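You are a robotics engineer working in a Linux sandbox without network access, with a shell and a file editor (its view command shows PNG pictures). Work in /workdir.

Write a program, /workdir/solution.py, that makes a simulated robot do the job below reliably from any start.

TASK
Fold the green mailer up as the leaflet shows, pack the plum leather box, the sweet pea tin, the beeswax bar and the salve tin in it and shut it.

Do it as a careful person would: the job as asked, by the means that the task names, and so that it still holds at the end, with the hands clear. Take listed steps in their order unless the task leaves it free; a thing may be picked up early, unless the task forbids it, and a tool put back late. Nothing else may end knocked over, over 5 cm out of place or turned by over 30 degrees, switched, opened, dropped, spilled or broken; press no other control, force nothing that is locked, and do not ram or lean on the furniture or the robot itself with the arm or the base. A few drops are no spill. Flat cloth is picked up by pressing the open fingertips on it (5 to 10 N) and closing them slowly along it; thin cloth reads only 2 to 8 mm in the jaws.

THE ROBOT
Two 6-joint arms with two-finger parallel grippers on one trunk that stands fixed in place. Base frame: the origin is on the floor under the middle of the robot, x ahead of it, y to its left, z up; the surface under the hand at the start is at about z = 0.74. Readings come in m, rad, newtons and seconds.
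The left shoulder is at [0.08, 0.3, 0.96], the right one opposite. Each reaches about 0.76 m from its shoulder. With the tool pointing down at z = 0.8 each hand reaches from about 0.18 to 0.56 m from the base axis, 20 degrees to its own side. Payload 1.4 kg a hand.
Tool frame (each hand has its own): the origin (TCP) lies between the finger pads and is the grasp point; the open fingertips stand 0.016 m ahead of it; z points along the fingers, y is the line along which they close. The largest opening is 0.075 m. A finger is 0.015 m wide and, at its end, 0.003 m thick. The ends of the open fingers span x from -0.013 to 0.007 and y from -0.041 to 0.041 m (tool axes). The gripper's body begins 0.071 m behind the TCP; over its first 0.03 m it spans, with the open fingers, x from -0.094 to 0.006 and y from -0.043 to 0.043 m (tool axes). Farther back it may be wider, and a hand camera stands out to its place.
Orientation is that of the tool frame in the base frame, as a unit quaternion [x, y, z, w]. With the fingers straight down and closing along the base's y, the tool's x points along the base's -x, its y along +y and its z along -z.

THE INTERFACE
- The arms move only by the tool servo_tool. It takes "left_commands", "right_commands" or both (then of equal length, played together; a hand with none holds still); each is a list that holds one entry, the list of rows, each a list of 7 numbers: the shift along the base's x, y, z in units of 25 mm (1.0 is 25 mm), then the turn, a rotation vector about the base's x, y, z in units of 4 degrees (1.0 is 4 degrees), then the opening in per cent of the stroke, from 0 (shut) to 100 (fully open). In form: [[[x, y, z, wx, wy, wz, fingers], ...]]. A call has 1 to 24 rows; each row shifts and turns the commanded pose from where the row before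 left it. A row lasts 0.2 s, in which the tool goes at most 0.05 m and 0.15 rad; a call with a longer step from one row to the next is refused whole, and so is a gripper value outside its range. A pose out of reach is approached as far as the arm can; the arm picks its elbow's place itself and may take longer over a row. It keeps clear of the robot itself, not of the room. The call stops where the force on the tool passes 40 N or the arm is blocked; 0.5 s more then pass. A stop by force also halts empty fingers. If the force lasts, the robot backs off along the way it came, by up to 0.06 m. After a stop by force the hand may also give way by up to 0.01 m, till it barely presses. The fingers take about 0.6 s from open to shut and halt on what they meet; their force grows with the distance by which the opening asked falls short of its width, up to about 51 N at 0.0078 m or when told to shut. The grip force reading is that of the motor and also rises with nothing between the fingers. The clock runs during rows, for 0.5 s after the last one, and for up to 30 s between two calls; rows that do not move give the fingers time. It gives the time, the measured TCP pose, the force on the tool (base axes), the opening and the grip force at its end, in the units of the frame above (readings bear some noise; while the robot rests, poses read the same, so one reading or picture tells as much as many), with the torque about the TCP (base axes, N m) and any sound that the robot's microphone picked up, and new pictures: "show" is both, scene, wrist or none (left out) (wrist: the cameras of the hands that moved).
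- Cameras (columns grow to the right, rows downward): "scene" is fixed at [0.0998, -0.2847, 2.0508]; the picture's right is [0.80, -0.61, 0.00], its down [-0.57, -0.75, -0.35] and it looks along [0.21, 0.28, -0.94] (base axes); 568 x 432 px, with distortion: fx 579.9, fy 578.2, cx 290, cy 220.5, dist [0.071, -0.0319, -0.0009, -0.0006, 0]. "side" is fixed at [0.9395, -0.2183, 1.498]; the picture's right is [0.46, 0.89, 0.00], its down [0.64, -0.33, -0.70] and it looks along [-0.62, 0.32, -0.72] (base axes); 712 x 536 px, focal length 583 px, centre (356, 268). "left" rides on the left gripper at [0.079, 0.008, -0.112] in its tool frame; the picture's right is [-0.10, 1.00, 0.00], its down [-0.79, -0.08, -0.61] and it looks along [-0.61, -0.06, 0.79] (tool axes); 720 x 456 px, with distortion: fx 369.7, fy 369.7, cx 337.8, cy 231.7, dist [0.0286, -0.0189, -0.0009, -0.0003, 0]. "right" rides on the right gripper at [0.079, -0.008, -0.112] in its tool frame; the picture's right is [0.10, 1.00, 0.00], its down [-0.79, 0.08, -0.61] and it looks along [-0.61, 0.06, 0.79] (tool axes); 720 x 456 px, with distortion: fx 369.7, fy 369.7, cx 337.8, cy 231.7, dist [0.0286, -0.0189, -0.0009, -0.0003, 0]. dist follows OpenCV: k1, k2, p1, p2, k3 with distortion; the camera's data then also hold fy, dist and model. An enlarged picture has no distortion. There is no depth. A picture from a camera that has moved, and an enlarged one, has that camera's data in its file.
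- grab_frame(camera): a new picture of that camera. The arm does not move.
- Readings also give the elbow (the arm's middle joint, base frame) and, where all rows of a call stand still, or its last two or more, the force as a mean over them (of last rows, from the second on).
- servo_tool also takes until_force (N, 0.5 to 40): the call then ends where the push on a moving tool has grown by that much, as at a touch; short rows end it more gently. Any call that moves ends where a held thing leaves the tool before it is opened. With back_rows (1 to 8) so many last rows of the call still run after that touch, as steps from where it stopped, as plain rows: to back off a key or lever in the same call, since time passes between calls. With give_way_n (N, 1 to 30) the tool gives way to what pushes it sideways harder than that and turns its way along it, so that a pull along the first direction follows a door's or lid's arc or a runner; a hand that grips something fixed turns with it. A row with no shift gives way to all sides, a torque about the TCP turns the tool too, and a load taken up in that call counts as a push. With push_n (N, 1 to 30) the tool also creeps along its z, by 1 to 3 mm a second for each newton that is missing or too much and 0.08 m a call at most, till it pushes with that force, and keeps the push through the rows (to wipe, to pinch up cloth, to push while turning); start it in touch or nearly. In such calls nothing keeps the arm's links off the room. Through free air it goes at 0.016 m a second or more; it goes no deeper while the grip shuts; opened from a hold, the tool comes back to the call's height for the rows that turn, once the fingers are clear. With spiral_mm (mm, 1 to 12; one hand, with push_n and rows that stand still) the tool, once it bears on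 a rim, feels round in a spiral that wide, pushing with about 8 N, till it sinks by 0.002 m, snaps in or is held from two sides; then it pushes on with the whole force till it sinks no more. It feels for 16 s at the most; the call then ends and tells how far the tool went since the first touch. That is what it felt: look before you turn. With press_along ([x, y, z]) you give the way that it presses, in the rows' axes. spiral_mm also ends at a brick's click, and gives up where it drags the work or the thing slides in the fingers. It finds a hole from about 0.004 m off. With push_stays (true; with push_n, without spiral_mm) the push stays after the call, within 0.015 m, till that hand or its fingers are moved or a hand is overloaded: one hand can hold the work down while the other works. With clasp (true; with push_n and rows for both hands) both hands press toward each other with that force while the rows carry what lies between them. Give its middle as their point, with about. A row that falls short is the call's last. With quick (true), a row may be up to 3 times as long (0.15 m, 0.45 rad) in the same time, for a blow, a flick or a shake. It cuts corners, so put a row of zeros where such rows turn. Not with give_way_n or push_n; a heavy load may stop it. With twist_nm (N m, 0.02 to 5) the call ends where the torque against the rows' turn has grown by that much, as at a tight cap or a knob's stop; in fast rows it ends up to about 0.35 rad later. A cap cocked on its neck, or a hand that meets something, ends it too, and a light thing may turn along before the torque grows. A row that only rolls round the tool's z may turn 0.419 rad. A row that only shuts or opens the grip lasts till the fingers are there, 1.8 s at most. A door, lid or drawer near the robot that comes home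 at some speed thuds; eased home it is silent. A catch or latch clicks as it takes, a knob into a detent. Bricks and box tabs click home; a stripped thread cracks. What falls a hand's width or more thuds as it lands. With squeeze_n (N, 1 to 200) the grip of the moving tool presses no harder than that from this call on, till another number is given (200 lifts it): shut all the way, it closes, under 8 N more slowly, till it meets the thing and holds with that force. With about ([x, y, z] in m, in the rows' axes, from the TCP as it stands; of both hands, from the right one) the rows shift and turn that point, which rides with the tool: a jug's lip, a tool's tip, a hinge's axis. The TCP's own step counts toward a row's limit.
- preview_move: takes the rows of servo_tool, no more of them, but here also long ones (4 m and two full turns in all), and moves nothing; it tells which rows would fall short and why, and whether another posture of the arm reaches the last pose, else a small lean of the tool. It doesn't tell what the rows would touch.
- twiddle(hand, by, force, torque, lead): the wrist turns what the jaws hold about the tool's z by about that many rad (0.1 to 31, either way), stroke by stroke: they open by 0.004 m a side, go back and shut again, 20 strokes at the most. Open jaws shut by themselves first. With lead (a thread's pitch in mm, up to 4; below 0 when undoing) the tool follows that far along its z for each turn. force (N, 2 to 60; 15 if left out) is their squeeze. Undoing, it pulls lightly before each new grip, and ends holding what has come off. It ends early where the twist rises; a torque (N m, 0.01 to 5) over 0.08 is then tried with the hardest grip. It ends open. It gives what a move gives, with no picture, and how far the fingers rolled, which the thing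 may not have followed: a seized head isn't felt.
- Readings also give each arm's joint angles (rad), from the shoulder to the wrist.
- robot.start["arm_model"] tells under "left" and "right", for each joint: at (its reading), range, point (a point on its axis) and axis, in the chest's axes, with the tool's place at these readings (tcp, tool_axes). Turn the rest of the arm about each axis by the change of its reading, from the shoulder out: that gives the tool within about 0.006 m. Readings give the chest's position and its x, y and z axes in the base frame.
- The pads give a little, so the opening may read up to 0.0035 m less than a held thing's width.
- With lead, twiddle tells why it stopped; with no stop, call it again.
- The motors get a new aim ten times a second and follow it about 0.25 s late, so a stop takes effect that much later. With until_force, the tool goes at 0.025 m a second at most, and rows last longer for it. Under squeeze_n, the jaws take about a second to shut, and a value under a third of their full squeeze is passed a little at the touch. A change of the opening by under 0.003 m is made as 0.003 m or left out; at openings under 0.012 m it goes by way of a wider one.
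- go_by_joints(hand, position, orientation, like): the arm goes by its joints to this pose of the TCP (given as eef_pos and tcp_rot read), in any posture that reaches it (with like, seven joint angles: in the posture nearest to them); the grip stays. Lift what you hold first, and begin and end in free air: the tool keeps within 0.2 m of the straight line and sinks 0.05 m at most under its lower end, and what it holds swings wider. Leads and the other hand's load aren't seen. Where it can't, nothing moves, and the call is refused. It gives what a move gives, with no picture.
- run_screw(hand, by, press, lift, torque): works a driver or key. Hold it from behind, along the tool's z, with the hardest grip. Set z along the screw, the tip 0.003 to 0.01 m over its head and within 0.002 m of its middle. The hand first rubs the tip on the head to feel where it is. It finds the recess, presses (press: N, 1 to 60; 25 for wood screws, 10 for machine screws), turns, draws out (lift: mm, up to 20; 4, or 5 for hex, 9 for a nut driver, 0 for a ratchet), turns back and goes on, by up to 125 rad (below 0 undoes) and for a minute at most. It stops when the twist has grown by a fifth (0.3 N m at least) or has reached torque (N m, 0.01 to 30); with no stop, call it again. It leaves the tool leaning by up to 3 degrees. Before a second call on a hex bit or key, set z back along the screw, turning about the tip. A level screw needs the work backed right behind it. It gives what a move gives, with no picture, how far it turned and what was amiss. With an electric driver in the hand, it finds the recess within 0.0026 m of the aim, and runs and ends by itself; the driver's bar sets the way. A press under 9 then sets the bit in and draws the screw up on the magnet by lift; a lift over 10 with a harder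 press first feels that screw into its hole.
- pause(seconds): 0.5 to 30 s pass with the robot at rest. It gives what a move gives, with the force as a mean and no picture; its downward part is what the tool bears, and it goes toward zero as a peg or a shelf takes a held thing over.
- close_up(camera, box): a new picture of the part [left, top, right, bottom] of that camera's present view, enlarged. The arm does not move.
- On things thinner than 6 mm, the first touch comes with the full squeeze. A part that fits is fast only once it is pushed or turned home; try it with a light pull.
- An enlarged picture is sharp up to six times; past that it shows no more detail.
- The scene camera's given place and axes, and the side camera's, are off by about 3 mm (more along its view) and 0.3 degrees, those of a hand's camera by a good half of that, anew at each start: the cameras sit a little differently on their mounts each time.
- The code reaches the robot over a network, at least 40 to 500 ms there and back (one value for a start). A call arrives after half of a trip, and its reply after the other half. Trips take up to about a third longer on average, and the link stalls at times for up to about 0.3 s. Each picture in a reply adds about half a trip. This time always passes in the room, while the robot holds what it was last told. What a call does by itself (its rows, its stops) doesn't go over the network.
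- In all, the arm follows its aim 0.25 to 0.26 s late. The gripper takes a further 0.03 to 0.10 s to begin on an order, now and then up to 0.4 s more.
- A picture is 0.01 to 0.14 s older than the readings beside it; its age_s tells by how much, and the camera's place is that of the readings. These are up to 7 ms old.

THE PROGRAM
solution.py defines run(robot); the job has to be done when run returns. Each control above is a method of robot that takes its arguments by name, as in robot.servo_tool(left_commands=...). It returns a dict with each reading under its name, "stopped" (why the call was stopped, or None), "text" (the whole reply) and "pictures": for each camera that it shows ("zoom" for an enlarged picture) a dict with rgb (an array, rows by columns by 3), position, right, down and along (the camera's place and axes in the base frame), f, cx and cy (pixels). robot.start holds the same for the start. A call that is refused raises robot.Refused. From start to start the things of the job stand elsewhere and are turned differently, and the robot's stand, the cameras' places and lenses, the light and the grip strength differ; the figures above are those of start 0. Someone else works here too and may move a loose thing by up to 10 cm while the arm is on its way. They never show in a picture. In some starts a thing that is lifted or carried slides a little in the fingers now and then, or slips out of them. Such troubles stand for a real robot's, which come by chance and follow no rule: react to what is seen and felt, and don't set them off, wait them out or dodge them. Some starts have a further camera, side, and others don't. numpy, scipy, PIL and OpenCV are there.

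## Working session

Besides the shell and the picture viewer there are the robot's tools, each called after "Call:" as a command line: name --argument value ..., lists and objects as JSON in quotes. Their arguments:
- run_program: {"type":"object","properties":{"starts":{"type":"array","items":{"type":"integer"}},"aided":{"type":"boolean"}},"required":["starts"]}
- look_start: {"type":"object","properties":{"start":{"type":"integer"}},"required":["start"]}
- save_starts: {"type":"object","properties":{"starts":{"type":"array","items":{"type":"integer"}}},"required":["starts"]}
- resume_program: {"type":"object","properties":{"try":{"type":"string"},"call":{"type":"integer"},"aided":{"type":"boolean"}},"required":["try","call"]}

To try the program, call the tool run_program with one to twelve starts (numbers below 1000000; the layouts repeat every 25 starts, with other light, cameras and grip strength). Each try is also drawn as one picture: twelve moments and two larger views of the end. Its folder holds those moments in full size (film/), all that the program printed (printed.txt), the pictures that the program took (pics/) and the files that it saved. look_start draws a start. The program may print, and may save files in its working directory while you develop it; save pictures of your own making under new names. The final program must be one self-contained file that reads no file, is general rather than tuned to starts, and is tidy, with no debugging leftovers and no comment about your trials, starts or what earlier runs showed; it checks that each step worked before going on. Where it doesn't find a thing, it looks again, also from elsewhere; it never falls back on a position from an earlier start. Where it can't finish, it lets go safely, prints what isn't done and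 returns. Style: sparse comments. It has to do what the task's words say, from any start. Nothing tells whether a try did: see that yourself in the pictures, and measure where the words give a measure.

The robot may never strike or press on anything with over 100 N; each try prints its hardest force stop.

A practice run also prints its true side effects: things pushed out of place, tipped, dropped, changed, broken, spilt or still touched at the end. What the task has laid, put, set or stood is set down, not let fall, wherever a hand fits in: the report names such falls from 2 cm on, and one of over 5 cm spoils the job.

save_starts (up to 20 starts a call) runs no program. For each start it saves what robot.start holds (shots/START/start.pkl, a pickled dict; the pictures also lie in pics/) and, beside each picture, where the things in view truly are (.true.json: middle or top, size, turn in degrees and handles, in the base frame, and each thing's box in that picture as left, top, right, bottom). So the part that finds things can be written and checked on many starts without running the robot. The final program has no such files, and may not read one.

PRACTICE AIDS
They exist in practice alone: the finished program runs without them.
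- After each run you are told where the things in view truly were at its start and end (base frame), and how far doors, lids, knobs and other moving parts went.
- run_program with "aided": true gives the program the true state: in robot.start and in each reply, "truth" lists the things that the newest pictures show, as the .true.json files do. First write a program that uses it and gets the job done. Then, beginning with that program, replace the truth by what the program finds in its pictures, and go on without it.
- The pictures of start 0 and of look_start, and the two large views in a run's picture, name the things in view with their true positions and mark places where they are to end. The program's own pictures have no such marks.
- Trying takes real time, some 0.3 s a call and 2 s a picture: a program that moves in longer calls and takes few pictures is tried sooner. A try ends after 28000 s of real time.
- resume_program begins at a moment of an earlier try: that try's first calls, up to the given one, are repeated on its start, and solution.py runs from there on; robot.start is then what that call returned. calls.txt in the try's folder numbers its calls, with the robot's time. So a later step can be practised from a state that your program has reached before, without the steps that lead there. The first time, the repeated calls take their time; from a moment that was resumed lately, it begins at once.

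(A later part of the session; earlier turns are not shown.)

```bash
cd /workdir; cat src/k_job.py; cat mkfinal.py
```

```text
TRIES, SETBACKS = 6, 22
# The angles at which a side's three creases may come to rest after a lift, and after a roll that has not clicked.
LIFTS = ((0, 0, 0), (2, 24, 0), (16, 22, 0))
ROLLS = ((2, 30, 0), (22, 34, 2), (44, 45, 4), (44, 45, 42), (6, 66, 2))
NUDGES = mm((8, 0, 0), (-8, 0, 0), (18, 0, 0), (0, 25, 0), (0, -25, 0))


class Job(Packer):
    """Chooses each step from what is seen of the mailer and the items, so that one that failed is taken again."""

    def __init__(self, robot):
        super().__init__(robot)
        self.goal, self.astray, self.checked, self.stuck = None, False, False, set()

    def find_mailer(self, views):
        belief = self.belief
        belief.set('place', (0.38, 0, 0), belief.first[belief.at['place']])
        if belief.search(views, 0.208, rad(45)) < 0.4:
            return False
        seen, found = sum(belief.fit(views).values())
        return found > max(40, 0.5 * seen)

    def lookouts(self, turn, lean, height, aside):
        """Clear poses from which the hands' cameras see the blank."""
        middle, space, aims = apply(self.belief.M, (0.03, 0, 0)), self.space(), {}
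        for hand, s in SIDE.items():
            R = rot(EZ, -s * rad(turn)) @ DOWN @ rot(EY, rad(lean[0])) @ rot(EX, s * rad(lean[1]))
            wanted = middle + 0.11 * R[:, 0] * (1, 1, 0) + (0, s * aside, height)
            offsets = np.array(list(product(steps(-0.1, 0.1, 0.025), s * steps(0, 0.12, 0.03), (0, 0.03))))
            T = pose(R, wanted + offsets)
            cost = space.cost(hand, T, SPAN, 0.012) + 1e3 * (s * (T[:, 1, 3] - middle[1] / 2) < 0.12)
            aims[hand] = Aim(T[(cost + 100 * np.linalg.norm(offsets, axis=1)).argmin()], SPAN)
            space = space.beside(hand, aims[hand].T, SPAN)
        return aims

    def survey(self):
        """Find the blank and the items, and learn the arms' offsets by looking at the blank from several sides."""
        pictures = {camera: self.call('grab_frame', camera=camera)['pictures'][camera] if self.fixed else picture
                    for camera, picture in self.robot.start['pictures'].items()}
        self.fixed = {camera: self.view(camera, picture) for camera, picture in pictures.items() if camera not in HANDS}
        views = list(self.fixed.values())
        if not self.find_mailer(views if self.tries['find the mailer'] > 1 else [self.fixed['scene']]):
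            aside = self.tries['find the mailer'] % 2 * 0.1 * EY
            self.move({hand: [Aim(shifted(arm.T, 0.03 * EZ)), Aim(shifted(PARKED[hand].T, SIDE[hand] * aside))] for hand, arm in self.arms.items()})
            return
        self.belief.fit([self.view(camera, picture) for camera, picture in pictures.items() if camera != 'scene'])
        self.home, self.edge = self.belief.M[:3, 3], self.outline()[:, 0].min() - 0.015
        for arm in self.arms.values():
            arm.aim = Aim(arm.T, STROKE)
        for lookout in ((100, (10, 10), 0.1, 0.06), (30, (0, -14), 0.13, 0.08), (85, (-12, 0), 0.08, 0.03)):
            self.arrange(self.lookouts(*lookout))
            views += self.look(HANDS)[0]
        for view in views:
            self.belief.aim(view)
        self.seek(views)

    def in_the_way(self, goal):
        room = self.crowding(np.concatenate([apply(T, ITEMS[name].rim) for name, (T, _) in self.things.items()]), goal)
        return [name for name, part in zip(self.things, np.split(room, len(self.things))) if part.min() < 0.008]

    def choose_place(self):
        """Where to fold: within easy reach, on the table, short of the leaflet and with few items in the way."""
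        places = []
        for x, y, turn in product(steps(0.38, 0.42, 0.01), steps(-0.11, 0.11, 0.02), (0, -4, 4)):
            beyond = max(self.edge + 0.119 - x, x - self.home[0] - 0.088, abs(y - self.home[1]) - 0.1, 0)
            cost = ((x - 0.39) / 0.015) ** 2 + (y / 0.06) ** 2 + (turn / 3) ** 2 + (beyond / 0.002) ** 2
            places.append((cost, pose(rot(EZ, rad(55 * y - 3 * np.sign(y) + turn)), (x, y, TABLE_Z))))
        least = min(cost for cost, _ in places)
        places = [(cost + sum(30 if name in self.stuck else 6 for name in self.in_the_way(M)), M) for cost, M in places if cost < least + 12]
        return min(places, key=itemgetter(0))[1]

    def clearing(self, goal):
        for name in self.in_the_way(goal):
            if name not in self.stuck:
                return f'move the {name} aside', lambda: self.clear(name, goal)

    def nearer(self, name):
        """The free hands, the one nearer to this item first."""
        return sorted((hand for hand in HANDS if not self.grips(hand)), key=lambda hand: -SIDE[hand] * self.things[name][0][1, 3])

    def clear(self, name, goal):
        plan = cheapest((self.plan_fetch(hand, name, goal) for hand in self.nearer(name)), 40)
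        if plan:
            self.carry(plan, name)
        else:
            self.stuck.add(name)
            self.goal = self.choose_place()

    def plan_wall(self, hand, wall, angles, goal=None):
        """A hoist of a wall by this hand's ear to one of these angles; on the way, the mailer is dragged to the goal."""
        M, now, plans = self.belief.M, self.belief.angles[wall], []
        for angle in angles:
            states = [{wall: a} for a in steps(now, angle if goal is None else 35, 12)]
            if goal is not None:
                states += [{wall: 35, 'floor': between(M, goal, share)} for share in (0.25, 0.5, 0.75)]
                states += [{wall: a, 'floor': goal} for a in [*steps(35, angle, 12)] + [angle, angle - 15, 34] * (wall == 'back')]
            plans.append(dearer(self.plan_hoist(hand, wall, states), 2 * (angles[0] - angle)))
            if plans[-1] and plans[-1].cost < 25:
                break
        return cheapest(plans)

    def turn_wall(self, wall, angles, goal=None):
        """Pry one of a wall's ears up, take it by both edges and turn the wall by it."""
        def plans():
            for hand in sorted(HANDS, key=lambda hand: -SIDE[hand] * self.belief.M[1, 3]):
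                plan, ear = self.plan_wall(hand, wall, angles, goal), f'{hand} {wall} ear'
                if plan and self.belief.angles[ear] < 9:
                    plan = dearer(self.plan_pry(hand, wall), plan.cost + 15)
                yield dearer(plan, 20 * self.tries[ear] + 25 * (wall == 'front' and SIDE[hand] * self.belief.M[1, 3] < 0))

        plan = best_plan(plans(), f'{wall} wall', 30)
        hand, ear = plan.hand, f'{plan.hand} {wall} ear'
        self.tries[ear] += 1
        if self.belief.angles[ear] < 9:
            self.pry(plan, ear)
            self.creased(ear, 40)
            self.review(ear)
            if self.belief.angles[ear] < 9:
                self.watch_for_items(apply(self.belief.poses()[ear], PANELS[ear].spots.mean(0)))
                raise Failure('the ear did not rise')
            plan = best_plan([self.plan_wall(hand, wall, angles, goal)], 'ear')
        self.hoist(plan)
        return ear, max(state[wall] for state in plan.states)

    def watch_for_items(self, point):
        """See whether an item has been put where a finger was to go."""
        views = [*map(self.grab, HANDS), *self.zooms(point, 0.14)]
        for name, (T, _) in list(self.things.items()):
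            if np.linalg.norm(T[:3, 3] - point) < 0.2:
                self.spot(name, views, pose(p=(*point[:2], T[2, 3])), 0.1, SURE)

    def start_back(self):
        ear, angle = self.turn_wall('back', (69, 65, 55, 45), self.goal)
        self.let_go()
        self.belief.put(self.goal, 0.006)
        self.creased('back', angle - 10)
        self.review('back', ear)

    def plan_back(self, hand, first, high):
        """The shut fingers reach in under a wing and lead the lid over; they move up the wing, as this side of the blank lifts."""
        wing, angles = f'{hand} wing', [*steps(min(self.belief.angles['back'], 100) - 1, 118, 12), 124, 128, 131, 140, 150]
        spots = [mm(np.interp(a, (25, 55, 88, 118, 124, 131), (first, high, high - 3, 180, 160, 121)),
                    SIDE[hand] * np.interp(a, (25, 55, 90, 131), (112, 104, 97, 70)), 0) for a in angles]
        states = [{'back': a, wing: max(self.belief.angles[wing], np.interp(a, (23, 33, 60, 90), (5, 10, 10, 0)))} for a in angles]
        return self.plan_push(hand, ('back', wing, 'lid', 'tuck'), spots, states, SIDES[OTHER[hand]][::2], 16, self.under_wing, 1.7 * TIGHT)

    def fold_back(self):
        """Fold the back wall far over, so that it springs back to upright."""
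        low = self.belief.angles['back'] < 40
        plans = (dearer(self.plan_back(hand, *spot), extra + 40 * low * self.tries[hand + ' lid push'])
                 for *spot, extra in ((208, 226, 0), (200, 218, 20)) for hand in HANDS)
        plan = best_plan(plans, 'lid', 85)
        self.tries[plan.hand + ' lid push'] += 1
        self.push(plan)
        self.review('back', 'lid', 'left back ear', 'right back ear', f'{plan.hand} wing')

    def start_front(self):
        M = self.belief.M
        goal = shifted(M, (0.393 - M[0, 3]) * EX) if M[0, 3] < 0.38 else None
        if self.astray or np.any(np.greater(distance(M, self.goal), (0.025, rad(8)))):
            goal, self.astray = self.goal, False
        ear, angle = self.turn_wall('front', (55, 48, 41), goal)
        if goal is not None:
            self.belief.put(goal, 0.006)
        self.belief.set('front', rad(angle - 4), rad(6))
        self.review('front', ear)

    def stand_front(self):
        hands = [hand for hand in HANDS if not self.grips(hand)]
        self.grip_front(best_plan((dearer(self.plan_grip(hand), self.belief.angles[f'{hand} front ear']) for hand in hands), 'front wall'))
        self.astray = False
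        self.belief.loosen('place', (0.006, 0.006, 0.03))
        self.review(None, 'left front ear', 'right front ear')
        if np.any(np.greater(distance(self.belief.M, self.goal), (0.012, rad(4)))):
            self.slide(self.goal)

    def fold_ear(self, hand, wall):
        ear = f'{hand} {wall} ear'
        states = [{ear: a} for a in steps(self.belief.angles[ear] - 1, 158, 15)]
        spots = [mm(x, SIDE[hand] * y, 0) for x, y in {'front': ((-104, 150), (-112, 155), (-95, 145)), 'back': ((93, 150), (104, 155), (88, 142))}[wall]]
        cares = [((), 0)]
        if wall == 'back':
            # The push draws the back wall upright, and its wing forward.
            wings = [self.belief.poses({'back': min(self.belief.angles['back'] + rise, 94)})[f'{hand} wing'] for rise in (10, 21)]
            cares = [([(T @ pose(p=mm(200, SIDE[hand] * 125, 0)), mm(60, 30, 2)) for T in wings], 0), ((), 60)]
        plans = (dearer(self.plan_push(hand, (ear,), spot, states, boxes=boxes), extra) for boxes, extra in cares for spot in spots)
        self.push(best_plan(plans, ear, 50))
        self.review(ear, wall)

    def raise_back(self, hand):
        states = [{'back': a} for a in steps(self.belief.angles['back'] - 3, 95, 8)]
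        spots = [mm(x, SIDE[hand] * y, 0) for x, y in ((205, 104), (230, 104), (250, 85), (185, 102))]
        self.push(best_plan((self.plan_push(hand, (f'{hand} wing', 'lid'), spot, states) for spot in spots), 'lid', 25))
        self.review('back', 'lid')

    def brace(self, hand):
        self.bridge(best_plan([self.plan_bridge(hand)], 'ears'))
        self.review()
        self.square()

    def askew(self, slack=0.0):
        """A side rolls over well between walls that are nearly upright, and catches on the wing if the back leans in."""
        front, back = itemgetter('front', 'back')(self.belief.angles)
        return min(front, back) < 86 - 2 * slack or back > 89.6 + slack

    def square(self):
        for gain in (1, 1, 0.7, 0.7):
            if self.askew():
                front, back = itemgetter('front', 'back')(self.belief.angles)
                self.draw_walls(*gain * np.clip((88 - front, 87.7 - back), -4, 6))
                self.review()

    def see_side(self, hand, guesses):
        self.belief.loosen('place', (0.003, 0.003, 0.015))
        self.look(guesses=[dict(zip(SIDES[hand], guess)) for guess in guesses])

    def lift_side(self, hand):
        """Pry a flat side up; where little more than its inner wall has risen, a slanted finger reaches in under that."""
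        outer, tries = SIDES[hand][0], self.tries[f'lift the {hand} side']
        if self.flap_height(hand) < 0.018:
            for fold in SIDES[hand]:
                self.belief.set(fold, 0, rad(2))
            plans = [self.plan_flap(hand, (0, 4, 9, 16, 24, 33, 44, 56), ((4, 16, 35, 60), (min(4 + tries, 7.5), 4, 2.8, 1.5)),
                                    ((9, 56), (0, 12)), ((4, 16, 33, 56), (6, 20, 24, 14)))]
        else:
            plans = (dearer(self.plan_flap(hand, steps(self.belief.angles[outer], 62, 8), ((0, 16, 35, 66), (2, 3.2, 2.8, 1.5)),
                                           ([0], [18]), ((30, 66), (tilt, 0.6 * tilt))), 3 * (40 - tilt)) for tilt in (40, 30, 20))
        self.pry(best_plan(plans, 'side', 30), outer, 0.02)
        self.see_side(hand, LIFTS)
        if self.flap_height(hand) < 0.018:
            self.watch_for_items(apply(self.belief.M, (0, 0.27 * SIDE[hand], 0)))

    def fold_side(self, hand):
        self.roll_side(best_plan([self.plan_side(hand)], 'side'))
        if self.holding == hand:
            self.review(None, 'front', 'back', f'{OTHER[hand]} front ear', f'{OTHER[hand]} back ear')
        else:
            self.see_side(hand, ROLLS)

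    def shift_box(self, goal):
        if self.grip not in ('front', 'side'):
            self.grip_side(next(hand for hand in HANDS if SIDES[hand][0] in self.belief.locked))
        self.slide(goal)

    def nudge_box(self):
        self.astray = False
        self.shift_box(shifted(self.goal, NUDGES[(self.tries['shift the mailer'] - 1) % len(NUDGES)]))

    def centre_box(self):
        """Slide the box to the middle, as far as the items beside it allow."""
        self.goal = BOX_PLACE
        for share in (1, 0.75, 0.5, 0.25):
            goal = between(self.belief.M, BOX_PLACE, share)
            if all(abs(T[1, 3] - goal[1, 3]) > 0.21 or (goal - self.belief.M)[1, 3] * T[1, 3] < 0
                   for name, (T, _) in self.things.items() if name not in self.packed):
                shift, turn = distance(self.belief.M, goal)
                return self.shift_box(goal) if shift > 0.012 or turn > rad(4) else None

    def packing_plans(self, names):
        """Plans that pack an item, then those that bring one nearer, then those that pack one with the farther hand."""
        for planner, extra, which in ((self.plan_pack, 0, 0), (self.plan_fetch, 25, 0), (self.plan_pack, 0, 1)):
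            for name in names:
                plan = dearer(planner(self.nearer(name)[which], name), extra + 40 * bool(extra) * self.tries['fetch ' + name])
                if plan:
                    plan.item = name
                    yield plan
                    if plan.cost < 30 + extra:
                        return

    def pack(self):
        """Carry an item; where no hand can get at one, slide the box away from it."""
        self.let_go()
        names, M = [name for name in ITEMS if name not in self.packed], self.belief.M
        plan = cheapest(self.packing_plans(names), 0)
        if plan:
            self.tries['fetch ' + plan.item] += not plan.boxed
            self.checked = False
            return self.carry(plan, plan.item)
        T = inv(M) @ self.things[names[0]][0]
        if np.all(np.abs(T[:2, 3]) < (0.06, 0.1)):
            self.packed[names[0]] = T
        else:
            self.shift_box(shifted(M, -0.04 * np.sign(T[1, 3]) * EY))

    def check_contents(self):
        self.arrange(PARKED)
        views, _ = self.look()
        unseen = [name for name in ITEMS if not self.spot(name, views, self.things[name][0], 0.03, LIKELY)]
        views = self.tiles() if unseen else ()
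        for name in unseen:
            self.spot(name, views, pose(p=(0.45, 0, TABLE_Z + ITEMS[name].half[2])), (0.3, 0.53), SURE + 0.03)
        self.checked = True

    def crease_tuck(self):
        hand = HANDS[1 - self.tries['fold the tuck'] % 2]
        self.grip_side(OTHER[hand], ({'tuck': 68}, {'tuck': 90}))
        plans = (dearer(self.plan_tuck(hand, angle, lid), 4 * (114 - angle)) for angle, lid in ((114, -18), (110, -17), (104, -17), (96, -20)))
        self.fold_tuck(best_plan(plans, 'tuck', 30))
        self.review('tuck', 'lid')

    def crease_wing(self, hand):
        self.grip_side(OTHER[hand])
        self.fold_wing(best_plan([self.plan_wing(hand)], 'wing'), 0.019 - 0.003 * self.tries[f'fold the {hand} wing'])
        self.review(f'{hand} wing', 'lid')

    def shut_lid(self):
        self.let_go()
        self.backstop(best_plan((dearer(self.plan_backstop(hand), 10 * self.tries[hand + ' backstop']) for hand in HANDS), 'back wall', 0))
        self.tries[self.holding + ' backstop'] += 1
        self.shut(best_plan((self.plan_shut(OTHER[self.holding], slope) for slope in (15, 25, 35)), 'lid', 0))
        self.look(guesses=OUTCOMES)

    def press_lid(self):
        self.press(best_plan((self.plan_press(hand) for hand in HANDS if not self.grips(hand)), 'lid'), 8 + 4 * self.tries['press the lid home'])
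        self.look(guesses=OUTCOMES[:2])

    def stand_back(self):
        self.arrange(PARKED)
        self.look(guesses=OUTCOMES[:2])

    def folding(self):
        angles, locked = self.belief.angles, self.belief.locked
        if angles['front'] < {'ear': 30, 'front': 75, 'ears': 83}.get(self.grip, -90) or self.grip == 'ears' and angles['back'] < 82:
            return 'take a new hold', lambda: (self.let_go(), self.review('front', 'back'))
        if not locked and self.grip not in ('front', 'ears'):
            if angles['front'] >= 30:
                return 'stand the front wall up', self.stand_front
            self.goal = self.choose_place() if self.goal is None else self.goal
            shift, turn = distance(self.belief.M, self.goal)
            again = shift > 0.016 or turn > rad(7) or angles['back'] < 20
            if angles['back'] < 10 or angles['back'] < 40 and again and self.tries['start the back wall'] < 2 + self.tries['fold the back wall']:
                return self.clearing(self.goal) or ('start the back wall', self.start_back)
            if angles['back'] < 80 - 8 * self.tries['fold the back wall']:
                return 'fold the back wall', self.fold_back
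            return self.clearing(self.belief.M) or ('start the front wall', self.start_front)
        if self.astray and self.grip != 'ears':
            return 'shift the mailer', self.nudge_box
        if 'back' in locked:
            return None
        if not self.grip:
            return 'hold the box', lambda: self.grip_side(next(hand for hand in HANDS if SIDES[hand][0] in self.belief.locked))
        return self.siding(OTHER[self.holding])

    def siding(self, hand):
        angles, lifts = self.belief.angles, self.tries[f'lift the {hand} side']
        flat = angles[f'{hand} outer'] < 11 - 1.5 * lifts or self.flap_height(hand) < 0.043
        for wall in ('front', 'back'):
            # An ear that has sprung back overhangs the outer wall and keeps it from rising.
            folds = self.tries[f'fold the {hand} {wall} ear']
            least = 84 - 3.5 * folds + 4 * bool(lifts) if flat and self.grip != 'front' else 76 - 6 * folds
            if angles[f'{hand} {wall} ear'] < least:
                return f'fold the {hand} {wall} ear', lambda: self.fold_ear(hand, wall)
        if self.grip == 'front':
            if angles['back'] < 68:
                return 'raise the back wall', lambda: self.raise_back(hand)
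            return 'brace the walls', lambda: self.brace(hand)
        if self.grip == 'ears' and self.askew(0.7 + self.tries['square the walls']):
            return 'square the walls', self.square
        if flat:
            return self.clearing(self.belief.M) or (f'lift the {hand} side', lambda: self.lift_side(hand))
        return f'fold the {hand} side', lambda: self.fold_side(hand)

    def packing(self):
        if not self.tries['centre the box']:
            return 'centre the box', self.centre_box
        if len(self.packed) < len(ITEMS):
            return f'pack item {len(self.packed) + 1} of {len(ITEMS)}', self.pack
        if not self.checked:
            return 'check the contents', self.check_contents
        if not self.tries['centre the packed box']:
            return 'centre the packed box', self.centre_box

    def closing(self):
        angles = self.belief.angles
        lid = angles['lid']
        if lid < 25:
            if angles['tuck'] < 48 - 6 * self.tries['fold the tuck']:
                return 'fold the tuck', self.crease_tuck
            for hand in sorted(HANDS, key=self.grips):
                if angles[f'{hand} wing'] < 77:
                    return f'fold the {hand} wing', lambda: self.crease_wing(hand)
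        if lid < 66:
            return 'shut the lid', self.shut_lid
        if lid < 90 - 1.5 * self.tries['press the lid home']:
            return 'press the lid home', self.press_lid
        if self.holding or any(distance(arm.aim.T, PARKED[hand].T)[0] > 0.02 for hand, arm in self.arms.items()):
            return 'take the hands away', self.stand_back

    def next_step(self):
        if self.home is None:
            return 'find the mailer', self.survey
        for name in ITEMS:
            if name not in self.things:
                return f'find the {name}', self.seek
        return self.folding() or self.packing() or self.closing()

    def withdraw(self, hand):
        """Take a hand off whatever it may touch."""
        aim, other = self.arms[hand].aim, self.arms[OTHER[hand]].aim
        if aim.gap < 0.005 and self.arms[hand].gap > 0.002:
            self.move({hand: [Aim(aim.T, min(self.arms[hand].gap + 0.02, STROKE), rows=3)]})
        gap, space = self.arms[hand].aim.gap, self.space().beside(OTHER[hand], other.T, other.gap, other.push)
        if aim.push.any() or space.cost(hand, aim.T[None], gap, 0.006)[0] > 30:
            self.move({hand: [Aim(aim.T), Aim(self.way_off(hand, aim.T, gap, space))]}, 0.012)

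    def recover(self, failure):
        self.cargo.clear()
        stalled = isinstance(failure, NoPlan)
        for hand in HANDS:
            if self.belief.doubt(f'{hand} outer') > rad(12):
                self.see_side(hand, LIFTS + ROLLS[1:])
        if 'back' in self.belief.locked and self.belief.doubt('lid') > rad(12):
            self.look(guesses=OUTCOMES)
        elif any(self.belief.doubt(fold) > rad(12) for fold in FOLDS):
            self.review()
        if self.holding and (self.grip not in ('front', 'ears', 'side') or stalled and self.grip == 'ears' or not self.arms[self.holding].aim.push.any()):
            self.let_go()
        for hand in HANDS:
            if hand != self.holding:
                self.withdraw(hand)
        self.astray |= stalled
        self.belief.loosen('place', (0.004, 0.004, 0.02))
        self.review(None, *set(FOLDS) - self.belief.locked)

    def give_up(self):
        for step in (self.let_go, *(partial(self.withdraw, hand) for hand in HANDS), partial(self.arrange, PARKED)):
            with suppress(Exception):
                step()

    def work(self):
        """Returns the step that could not be done, or None."""
        setbacks = 0
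        for what, step in iter(self.next_step, None):
            setbacks += self.tries[what] > 0
            self.tries[what] += 1
            if self.tries[what] > TRIES or setbacks > SETBACKS:
                self.give_up()
                return what
            self.announce(what)
            try:
                step()
            except Exception as failure:
                print(f'Could not {what} at this try: {failure}')
                self.trouble(failure)
                with suppress(Exception):
                    self.recover(failure)
import glob,re,ast,py_compile
text='"""Folds the green mailer, packs the four items in it and shuts it."""\n'+''.join(open(f).read() for f in sorted(glob.glob('/workdir/src/[a-w]_*.py')))+open('/workdir/src/z_run.txt').read()
text=''.join(l for l in text.splitlines(True) if not re.match(r'\s*(log\(|self\.report\(\)|self\.announce\(|self\.trouble\()',l))
open('/workdir/solution.py','w').write(text); py_compile.compile('/workdir/solution.py',doraise=True)
tree=ast.parse(text); import collections,builtins
words=collections.Counter(re.findall(r'[A-Za-z_]\w*',text))
print('used once:',[w for n in ast.walk(tree) for w in ([n.name] if isinstance(n,(ast.FunctionDef,ast.ClassDef)) else [n.id] if isinstance(n,ast.Name) and not hasattr(builtins,n.id) else [n.asname or n.name] if isinstance(n,ast.alias) else []) if words[w]==1])
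print(len(text.splitlines()),'lines')
```

```bash
cd /workdir; cat src/e_motion.py src/f_sight.py src/e_items.py
```

```text
FLEX, BACKLASH = mm(1.3, 1.3, 1.3, 9, 14, 10), mm(2.7, 0.7, 0, 2.2, 1.8, 1.8)
FRICTION, FRICTION_RISE = mm(6.3, 9.5, 1, 9, 9, 9), mm(1.5, 1.6, 3.5, 6, 9, 6)
WRIST_LAG = np.array([0, 0, 0, 0.8, 0.8, 0.8])


def loads(hand, q, push, contact=TIP):
    """Torque on each joint from the arm's weight and from the fingertips' push."""
    T, points, axes = joint_frames(hand, q)
    masses = ((1.4, points[1:3].mean(0), 2), (1.0, points[2:4].mean(0), 3), (0.45, points[4], 4), (0.9, apply(T, (-0.03, 0, -0.09)), 6))
    weight = sum(9.81 * mass * np.cross(centre - points, axes)[:, 2] * (np.arange(6) < joints) for mass, centre, joints in masses)
    return weight - give(hand, q, push, contact) * STIFFNESS


def slack(load, way):
    """How far each link stands from where its motor reads."""
    return FLEX * load + BACKLASH * np.clip(4 * load - way * np.maximum(1 - np.abs(4 * load), 0), -1, 1)


class Aim:
    """A wanted true tool pose, with the jaws' opening and the force that the fingertips are to exert."""

    def __init__(self, T, gap=None, push=(0, 0, 0), rows=0.01):
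        self.T, self.gap, self.push, self.rows = T, gap, np.array(push, float), rows


class Arm:
    """Turns wanted poses into commands that allow for the joints' offsets, friction and softness."""

    contact = TIP

    def __init__(self, hand, reading, belief):
        self.hand, self.belief = hand, belief
        self.read(reading)
        self.restart(STROKE)

    def read(self, reading):
        self.q = np.delete(reading[self.hand + '_joint angles'], 2)
        self.gap = reading[self.hand + '_finger_gap']
        self.force = np.array(reading[self.hand + '_ft_force'])

    def restart(self, gap):
        self.way, self.trim, self.push = np.zeros(6), np.zeros(6), np.zeros(3)
        self.wanted, self.path = self.q, self.links
        self.sent, self.aim = joint_frames(self.hand, self.q)[0], Aim(self.T, gap)

    @property
    def links(self):
        return self.q + slack(loads(self.hand, self.q, self.push, self.contact), self.way)

    @property
    def T(self):
        return self.belief.tool(self.hand, self.links)

    def command(self, aim):
        """The joint angles that are wanted, and those to be asked for."""
        free = self.belief.joints(self.hand, aim.T)
        q = np.clip(free, Q_MIN + 0.02, Q_MAX - 0.02)
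        if np.any(q != free):
            aim = Aim(self.belief.tool(self.hand, q), aim.gap, aim.push)
        moved, load = q - self.path, loads(self.hand, q, aim.push, self.contact)
        self.way = np.clip(self.way + moved / 0.002, -1, 1)
        self.trim = self.trim * np.exp(-np.abs(moved) / 0.03)
        self.path, self.wanted, self.aim, self.push = q, q - slack(load, self.way), aim, aim.push
        return q, self.wanted + self.way * (FRICTION + FRICTION_RISE * np.abs(load)) + self.trim + give(self.hand, q, aim.push, self.contact)

    def correct(self):
        """Lean on each joint that has stuck short of its place."""
        miss = self.wanted - self.q
        off = np.abs(miss) > np.array([1.5, 1.5, 1.5, 3, 3, 8]) / 1000
        turned = off & (np.sign(miss) != self.way)
        self.trim = np.where(turned, 0, self.trim + off * np.clip(miss, -0.012, 0.012))
        self.way = np.where(off, np.sign(miss), self.way)

    def follow(self, aims):
        """The poses to ask for, with a lead for the wrist, which lags behind the other joints."""
        first = self.path
        path, asked = (np.array(part) for part in zip(*map(self.command, aims)))
        path = np.vstack([first, path, path[-1]])
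        asked += WRIST_LAG * (path[2:] - path[:-2]) / 2
        return joint_frames(self.hand, np.clip(asked, Q_MIN + 0.01, Q_MAX - 0.01))[0]

    def rows_to(self, T, gap, n):
        rows, self.sent = [row(self.sent, T, gap, n)] * n, T
        return rows


def row(A, B, gap, parts=1):
    shift, turn = (B[:3, 3] - A[:3, 3]) / 0.025, deg(rotvec(B[:3, :3] @ A[:3, :3].T)) / 4
    return [float(v) for v in (*shift / parts, *turn / parts, np.clip(100 * gap / STROKE, 0, 100))]


def spread(last, path, step, turn):
    """One aim a row along a list of aims, at an even pace."""
    aims = [last]
    for aim in path:
        aims.append(Aim(aim.T, aims[-1].gap if aim.gap is None else aim.gap, aim.push, aim.rows))
    lengths = [max(d / step, a / turn, np.linalg.norm(A.push - B.push) / 8, B.rows)
               for A, B in zip(aims, aims[1:]) for d, a in [distance(A.T, B.T)]]
    marks = np.r_[0, np.cumsum(lengths)]

    def at(share):
        k = min(np.searchsorted(marks, share * marks[-1] - 1e-9), len(lengths))
        A, B, t = aims[k - 1], aims[k], (share * marks[-1] - marks[k - 1]) / lengths[k - 1]
        return Aim(between(A.T, B.T, t), A.gap + t * (B.gap - A.gap), A.push + t * (B.push - A.push))

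    return marks[-1], at


class Rig:
    def __init__(self, robot):
        self.robot, self.belief, self.clicks = robot, Belief(), 0
        self.arms = {hand: Arm(hand, robot.start, self.belief) for hand in HANDS}

    def call(self, control, **arguments):
        reply = getattr(self.robot, control)(**arguments)
        self.clicks += ''.join(re.findall('heard:.*', reply['text'])).count('click')
        if 'left_joint angles' in reply:
            for arm in self.arms.values():
                arm.read(reply)
        return reply

    def move(self, paths, step=0.025, turn=0.11, rest=0, carrying=False, **options):
        """Take the hands together along their lists of aims."""
        saved = {hand: dict(vars(arm)) for hand, arm in self.arms.items()}
        paths = {hand: spread(self.arms[hand].aim, path, step, turn) for hand, path in paths.items()}
        count = int(np.ceil(max(length for length, _ in paths.values())))
        aims = {hand: [at(min(k / count, 1)) for k in range(1, count + rest + 2)] for hand, (_, at) in paths.items()}
        asked = {hand: self.arms[hand].follow(aims[hand]) for hand in paths}
        rows, sent, gaps = self.cut_up(asked, {hand: [aim.gap for aim in aims[hand]] for hand in paths})
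        if not self.allowed(sent, saved):
            for hand, arm in self.arms.items():
                vars(arm).update(saved[hand])
            raise TooNear('the arms would come too near each other')
        done = 0
        while done < len(sent['left']):
            reply = self.call('servo_tool', **{hand + '_commands': [r[done:done + 24]] for hand, r in rows.items()}, **options)
            if not carrying and 'left the tool' in (reply['stopped'] or ''):
                done = min(done + int(re.search(r'\d+', reply['stopped'])[0]), len(sent['left']) - 1)
                self.resume(paths)
                for hand in paths:
                    self.arms[hand].sent = joint_frames(hand, self.arms[hand].q)[0]
                rows, sent, gaps = self.cut_up({hand: sent[hand][done:] for hand in paths}, {hand: gaps[hand][done:] for hand in paths})
                done = 0
            elif reply['stopped'] or 'out of reach' in reply['text']:
                for hand in paths:
                    self.realign(hand)
                if reply['stopped']:
                    self.resume(paths)
                raise Stopped(f"a hand was held up ({reply['stopped'] or 'out of reach'})")
            else:
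                done += 24

    def cut_up(self, asked, gaps):
        """Rows that are short enough, with the poses and openings that they lead to."""
        rows, sent, openings = {hand: [] for hand in asked}, {hand: [] for hand in HANDS}, {hand: [] for hand in asked}
        for k in range(max(map(len, asked.values()))):
            n = int(np.ceil(max(max(d / 0.049, a / 0.148, 1) for hand in asked for d, a in [distance(self.arms[hand].sent, asked[hand][k])])))
            for hand in asked:
                rows[hand] += self.arms[hand].rows_to(asked[hand][k], gaps[hand][k], n)
                openings[hand] += [gaps[hand][k]] * n
            for hand, arm in self.arms.items():
                sent[hand] += [arm.sent] * n
        return rows, {hand: np.array(poses) for hand, poses in sent.items()}, openings

    def allowed(self, sent, saved):
        """Where the way is tight, ask the robot whether it would follow it."""
        balls = {hand: body(hand, solve_joints(hand, poses), self.arms[hand].aim.gap, COARSE) for hand, poses in sent.items()}
        room = apart(*balls.values())
        for X, radii in balls.values():
            room = np.minimum(room, stand_room(X, radii))
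        tight = [k for k in np.argsort(room)[:8] if room[k] < 0.022]
        if not tight:
            return True
        rows = {}
        for hand, poses in sent.items():
            picked = [saved[hand]['sent'], *poses[sorted({*tight, *range(0, max(tight), len(poses) // 15 + 1)})]]
            rows[hand + '_commands'] = [[row(A, B, self.arms[hand].aim.gap) for A, B in zip(picked, picked[1:])]]
        return 'fall short' not in self.call('preview_move', **rows)['text']

    def realign(self, hand):
        """Make the place where a hand has stopped its commanded one."""
        arm = self.arms[hand]
        T = joint_frames(hand, arm.q)[0]
        with suppress(self.robot.Refused):
            self.call('go_by_joints', hand=hand, position=T[:3, 3].tolist(), orientation=Rot.from_matrix(T[:3, :3]).as_quat().tolist())
        arm.restart(arm.aim.gap)
        arm.sent = T

    def resume(self, moved):
        """A stop also ends the press of the hand that stood still; let it press again."""
        for hand in set(HANDS) - set(moved):
            aim = self.arms[hand].aim
            self.realign(hand)
            if aim.push.any():
                self.move({hand: [Aim(aim.T, aim.gap, aim.push, 3)]})

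    def settle(self, hands, within=0.002, tries=2):
        for _ in range(tries):
            late = [hand for hand in hands if distance(self.arms[hand].T, self.arms[hand].aim.T)[0] > within]
            if not late:
                return
            for hand in late:
                self.arms[hand].correct()
            self.move({hand: [self.arms[hand].aim] for hand in late})


class Sight(Rig):
    """Keeps the belief up to date from pictures."""

    def __init__(self, robot):
        super().__init__(robot)
        self.things, self.packed, self.cargo, self.fixed, self.tables, self.dropped = {}, {}, {}, {}, {}, set()
        self.home, self.edge, self.bounds, self.tries = None, None, mm(245, 275, 440, 355), Counter()

    def view(self, camera, picture):
        view = View(camera, picture, self.arms.get(camera))
        self.belief.aim(view)
        balls = [body(hand, arm.links + self.belief[hand + ' joints'], arm.gap, FINE) for hand, arm in self.arms.items()]
        view.hide([(apply(self.belief.trunk, X[0]), radii) for X, radii in balls], list(self.things.values()))
        view.balance(self.tables.get(camera, TABLE_COLOUR))
        self.tables[camera] = view.table
        return view

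    def grab(self, camera):
        return self.view(camera, self.call('grab_frame', camera=camera)['pictures'][camera])

    def zoom(self, camera, points):
        """An enlarged view of these points by a fixed camera."""
        whole = self.fixed[camera]
        uv, size = whole.project(points), np.array(whole.shape[::-1])
        half = np.clip((np.ptp(uv, axis=0) / size).max() + 0.06, 0.17, 1) * size / 2
        middle = np.clip((uv.min(0) + uv.max(0)) / 2, half, size - half)
        box = [int(v) for v in (*(middle - half), *(middle + half))]
        return self.view(camera, self.call('close_up', camera=camera, box=box)['pictures']['zoom'])

    def outline(self):
        return np.concatenate([apply(T, PANELS[name].spots[::6]) for name, T in self.belief.poses().items()])

    def look(self, cameras=None, folds=(), guesses=()):
        """Refit the mailer to new pictures, after a search over these folds or guesses; returns the pictures and how many edges fit."""
        views = [self.grab(camera) if camera in HANDS else self.zoom(camera, self.outline())
                 for camera in cameras or (*self.fixed, *HANDS)]
        tally = self.belief.decide(views, guesses) if guesses else self.belief.refit(views, folds)
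        for name, T in self.packed.items():
            self.things[name] = self.belief.M @ T, ITEMS[name].half
        return views, sum(tally.values())

    def glance(self, hand):
        """Look from one hand, or with all cameras if that doesn't show the mailer as expected."""
        saved = self.belief.x.copy(), self.belief.P.copy()
        if poor(self.look([hand])[1]):
            self.belief.x, self.belief.P = saved
            self.look()

    def review(self, fold=None, *loose):
        """Look at what a stroke has done to this fold and may have done to others."""
        self.belief.loosen('place', (0.002, 0.002, 0.015))
        for name in loose:
            self.belief.loosen(name, rad(4))
        self.look(folds=[fold] if fold else [])

    def zooms(self, middle, span):
        return (self.zoom(camera, middle + CORNERS * (*np.broadcast_to(span, 2), 0.01)) for camera in self.fixed)

    def sighting(self, name, view, around, span, trust=0.0):
        """The likeness and the pose of what looks most like an item, away from the others."""
        taken = [box for other, box in self.things.items() if other != name]
        return max((ITEMS[name].locate(view, around, span, flipped, taken, trust) for flipped in {False, name in self.dropped}), key=itemgetter(0))

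    def record(self, name, T):
        """Note where an item is; it counts as packed if it lies in the box and leaves room for the wings and the tuck."""
        self.things[name] = T, ITEMS[name].half
        self.packed.pop(name, None)
        x, y, _ = apply(inv(self.belief.M) @ T, ITEMS[name].rim).T
        if self.belief.locked and x.min() > -0.062 and x.max() < 0.07 and np.abs(y).max() < 0.097:
            self.packed[name] = inv(self.belief.M) @ T

    def spot(self, name, views, around, span, least, trust=0.0):
        """Note an item's place from the first of these views that shows it."""
        for view in views:
            score, T = self.sighting(name, view, around, span, trust)
            log('   spot', name, view.camera, round(float(score), 2), self.item_error(name, T))
            if score > least:
                self.record(name, T)
                return True
        return False


class Item:
    """Size, tones of the top and the sides, the place in the box, and the turns of the jaws with which it is put there."""

    def __init__(self, size, top, side, place, turns):
        self.half, self.place, self.turns, self.round = mm(*size) / 2, mm(*place, 0), turns, size[0] == size[1]
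        self.top, self.side = np.float32(top), np.float32(side)
        a, b, h = self.half
        if self.round:
            normals = np.array([rot(EZ, turn) @ EX for turn in rad(np.arange(0, 360, 18))])
            rim = a * normals + h * EZ
        else:
            half = [((x, b, h), EY) for x in np.linspace(-0.8, 0.8, 6) * a] + [((a, y, h), EX) for y in np.linspace(-0.7, 0.7, 4) * b]
            rim, normals = (np.r_[part, np.multiply(part, (-1, -1, 1))] for part in zip(*half))
        self.rim, self.normals = np.float32(rim), np.float32(normals)

    def width(self, turn):
        return 2 * self.half[int(turn % 180 == 0)]

    def likeness(self, view, poses, flipped, play):
        """How much of the picture's variation round each pose the item's faces explain, up to 1."""
        T = np.float32(inv(view.T) @ poses).transpose(0, 2, 1)
        blur = np.clip(T[:, 3:, 2:3] * float(1.5 / view.f[0]), 0.0012, 0.004)
        near = np.maximum(blur, play)
        rim, out, down = self.rim @ T[:, :3, :3] + T[:, 3:, :3], self.normals @ T[:, :3, :3], -2 * float(self.half[2]) * T[:, 2:3, :3]
        front = -(rim * out).sum(-1) / np.linalg.norm(rim, axis=-1)
        inset, top = (0, self.side) if flipped else (0.003 * self.round, self.top)
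        foot = np.where(front[..., None] > 0, rim + down, rim - inset * out)
        wide = np.clip(front * 0.007 / blur[:, 0], 0, 1)
        faces = (([rim - (inset + depth) * out for depth in (near, 0.0055, 0.008)], 1, top, (-0.8, 0.3)),
                 ([rim + share * down for share in (0.4, 0.7)], np.minimum(2 * wide, 1), np.tile(wide, 2)[..., None] * self.side, (-0.5, 0.5)),
                 ([foot + depth * out for depth in (near, 0.007)], 1, None, None))
        tones, weights, errors, unseen = [], [], [], 0
        for rings, weight, want, light in faces:
            X = np.concatenate(rings, 1)
            uv = view.pixels(X)
            tone, seen = view.sample(view.tone, uv), view.shows(uv, True) & (X[..., 2] > 0.03)
            weight = np.tile(weight * np.ones_like(front), len(rings))
            w, unseen = weight * seen, unseen + (weight * ~seen).sum(1)
            want = mean(tone, w) if want is None else lit(want, mean(tone - want, w), light, view.camera in HANDS)
            tones.append(tone)
            weights.append(w)
            errors.append(unlike(tone, want))
        tone, w, error = (np.concatenate(part, 1) for part in (tones, weights, errors))
        total = unlike(tone, mean(tone, w))
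        return (w * (total - error)).sum(1) / ((w * total).sum(1) + 1.5 + 0.2 * unseen)

    def locate(self, view, around, span, flipped=False, taken=(), trust=0.0):
        """The likeness of the likeliest pose in the plane of this one and within this span of it, and that pose.

        Poses that are turned another way must be better by the trust in this one."""
        grid = np.stack(np.meshgrid(*(steps(-half, half, 0.007) for half in np.broadcast_to(span, 2))), -1)
        X = apply(around, np.dstack([grid, np.full(grid.shape[:2], self.half[2])]))
        uv = view.project(X)
        seen = view.shows(uv, True) & (view.depth(X) > 0.05)
        for T, half in taken:
            seen &= box_distance(X, T, half) > 0.012
        tone = view.sample(view.tone, uv)
        near = unlike(cv2.blur(tone, (2, 2)) * (0.4, 1, 1), self.top * (0.4, 0.9, 0.9)) < 0.25
        busy = (cv2.blur(tone ** 2, (9, 9)) - cv2.blur(tone, (9, 9)) ** 2) @ TONE_WEIGHTS > 0.007
        grid = grid[seen & (near | flipped) & (busy | (len(grid) < 12))]
        tries = np.array([(x, y, turn) for x, y in grid for turn in rad([0] if self.round else np.arange(-80, 90, 20))])
        if not len(tries):
            return 0, around

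        def poses(tries):
            return around @ pose(Rot.from_rotvec(tries[:, 2:] * EZ).as_matrix(), tries * (1, 1, 0))

        def scores(tries, play):
            return np.concatenate([self.likeness(view, poses(tries[k:k + 2000]), flipped, play) for k in range(0, len(tries), 2000)])

        score, best = scores(tries, 0.004), [np.zeros(3)] * bool(trust)
        for _ in range(8):
            best.append(tries[score.argmax()].copy())
            score[(np.linalg.norm(tries[:, :2] - best[-1][:2], axis=1) < 0.016) & (np.cos(2 * (tries[:, 2] - best[-1][2])) > 0)] = -9
        best, moves = np.array(best), np.array(list(product((0, -1, 1), repeat=3))) * (1, 1, 30 * (not self.round))
        for step in (0.004, 0.003, 0.002, 0.0014, 0.001, 0.0006, 0.0004):
            tries = best[:, None] + step * moves
            score = scores(tries.reshape(-1, 3), step).reshape(len(best), -1)
            best = tries[np.arange(len(best)), score.argmax(1)]
        k = np.argmax(score.max(1) + trust * (np.cos(2 * best[:, 2]) > 0.9))
        return score[k].max(), poses(best)[k]


def mean(values, weights):
    return (weights[:, None] @ values) / (weights.sum(1)[:, None, None] + 1e-6)


def lit(tone, change, light, sheen):
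    """A tone as light and sheen can alter it toward this change."""
    colour = tone * np.float32([0, 1, 1])
    fade = np.clip((change * colour).sum(-1, keepdims=True) / ((colour ** 2).sum(-1, keepdims=True) + 0.01), -0.4 * sheen, 0)
    return tone + np.clip(change, *light) * np.float32(EX) + fade * colour


def unlike(a, b):
    square = (a - b) ** 2 @ TONE_WEIGHTS
    return square / (1 + square / 0.8)


TONE_WEIGHTS = np.float32([1, 9, 3])
ITEMS = {
    'plum leather box': Item((70, 45, 18), (0.36, 0, 0), (-1.05, 0.32, -0.14), (0, -61), (0, 180)),
    'beeswax bar': Item((70, 30, 17), (0.13, 0.11, 0.76), (-0.55, 0.27, 0.83), (0, 67), (0, 180)),
    'salve tin': Item((48, 48, 18), (-0.07, 0.3, 0.8), (-0.52, 0.04, 0.11), (30, 7), range(0, 360, 15)),
    'sweet pea tin': Item((60, 42, 17), (0.45, -0.02, -0.03), (-0.95, 0.75, 0.5), (-26, 7), (90, 270))}
```

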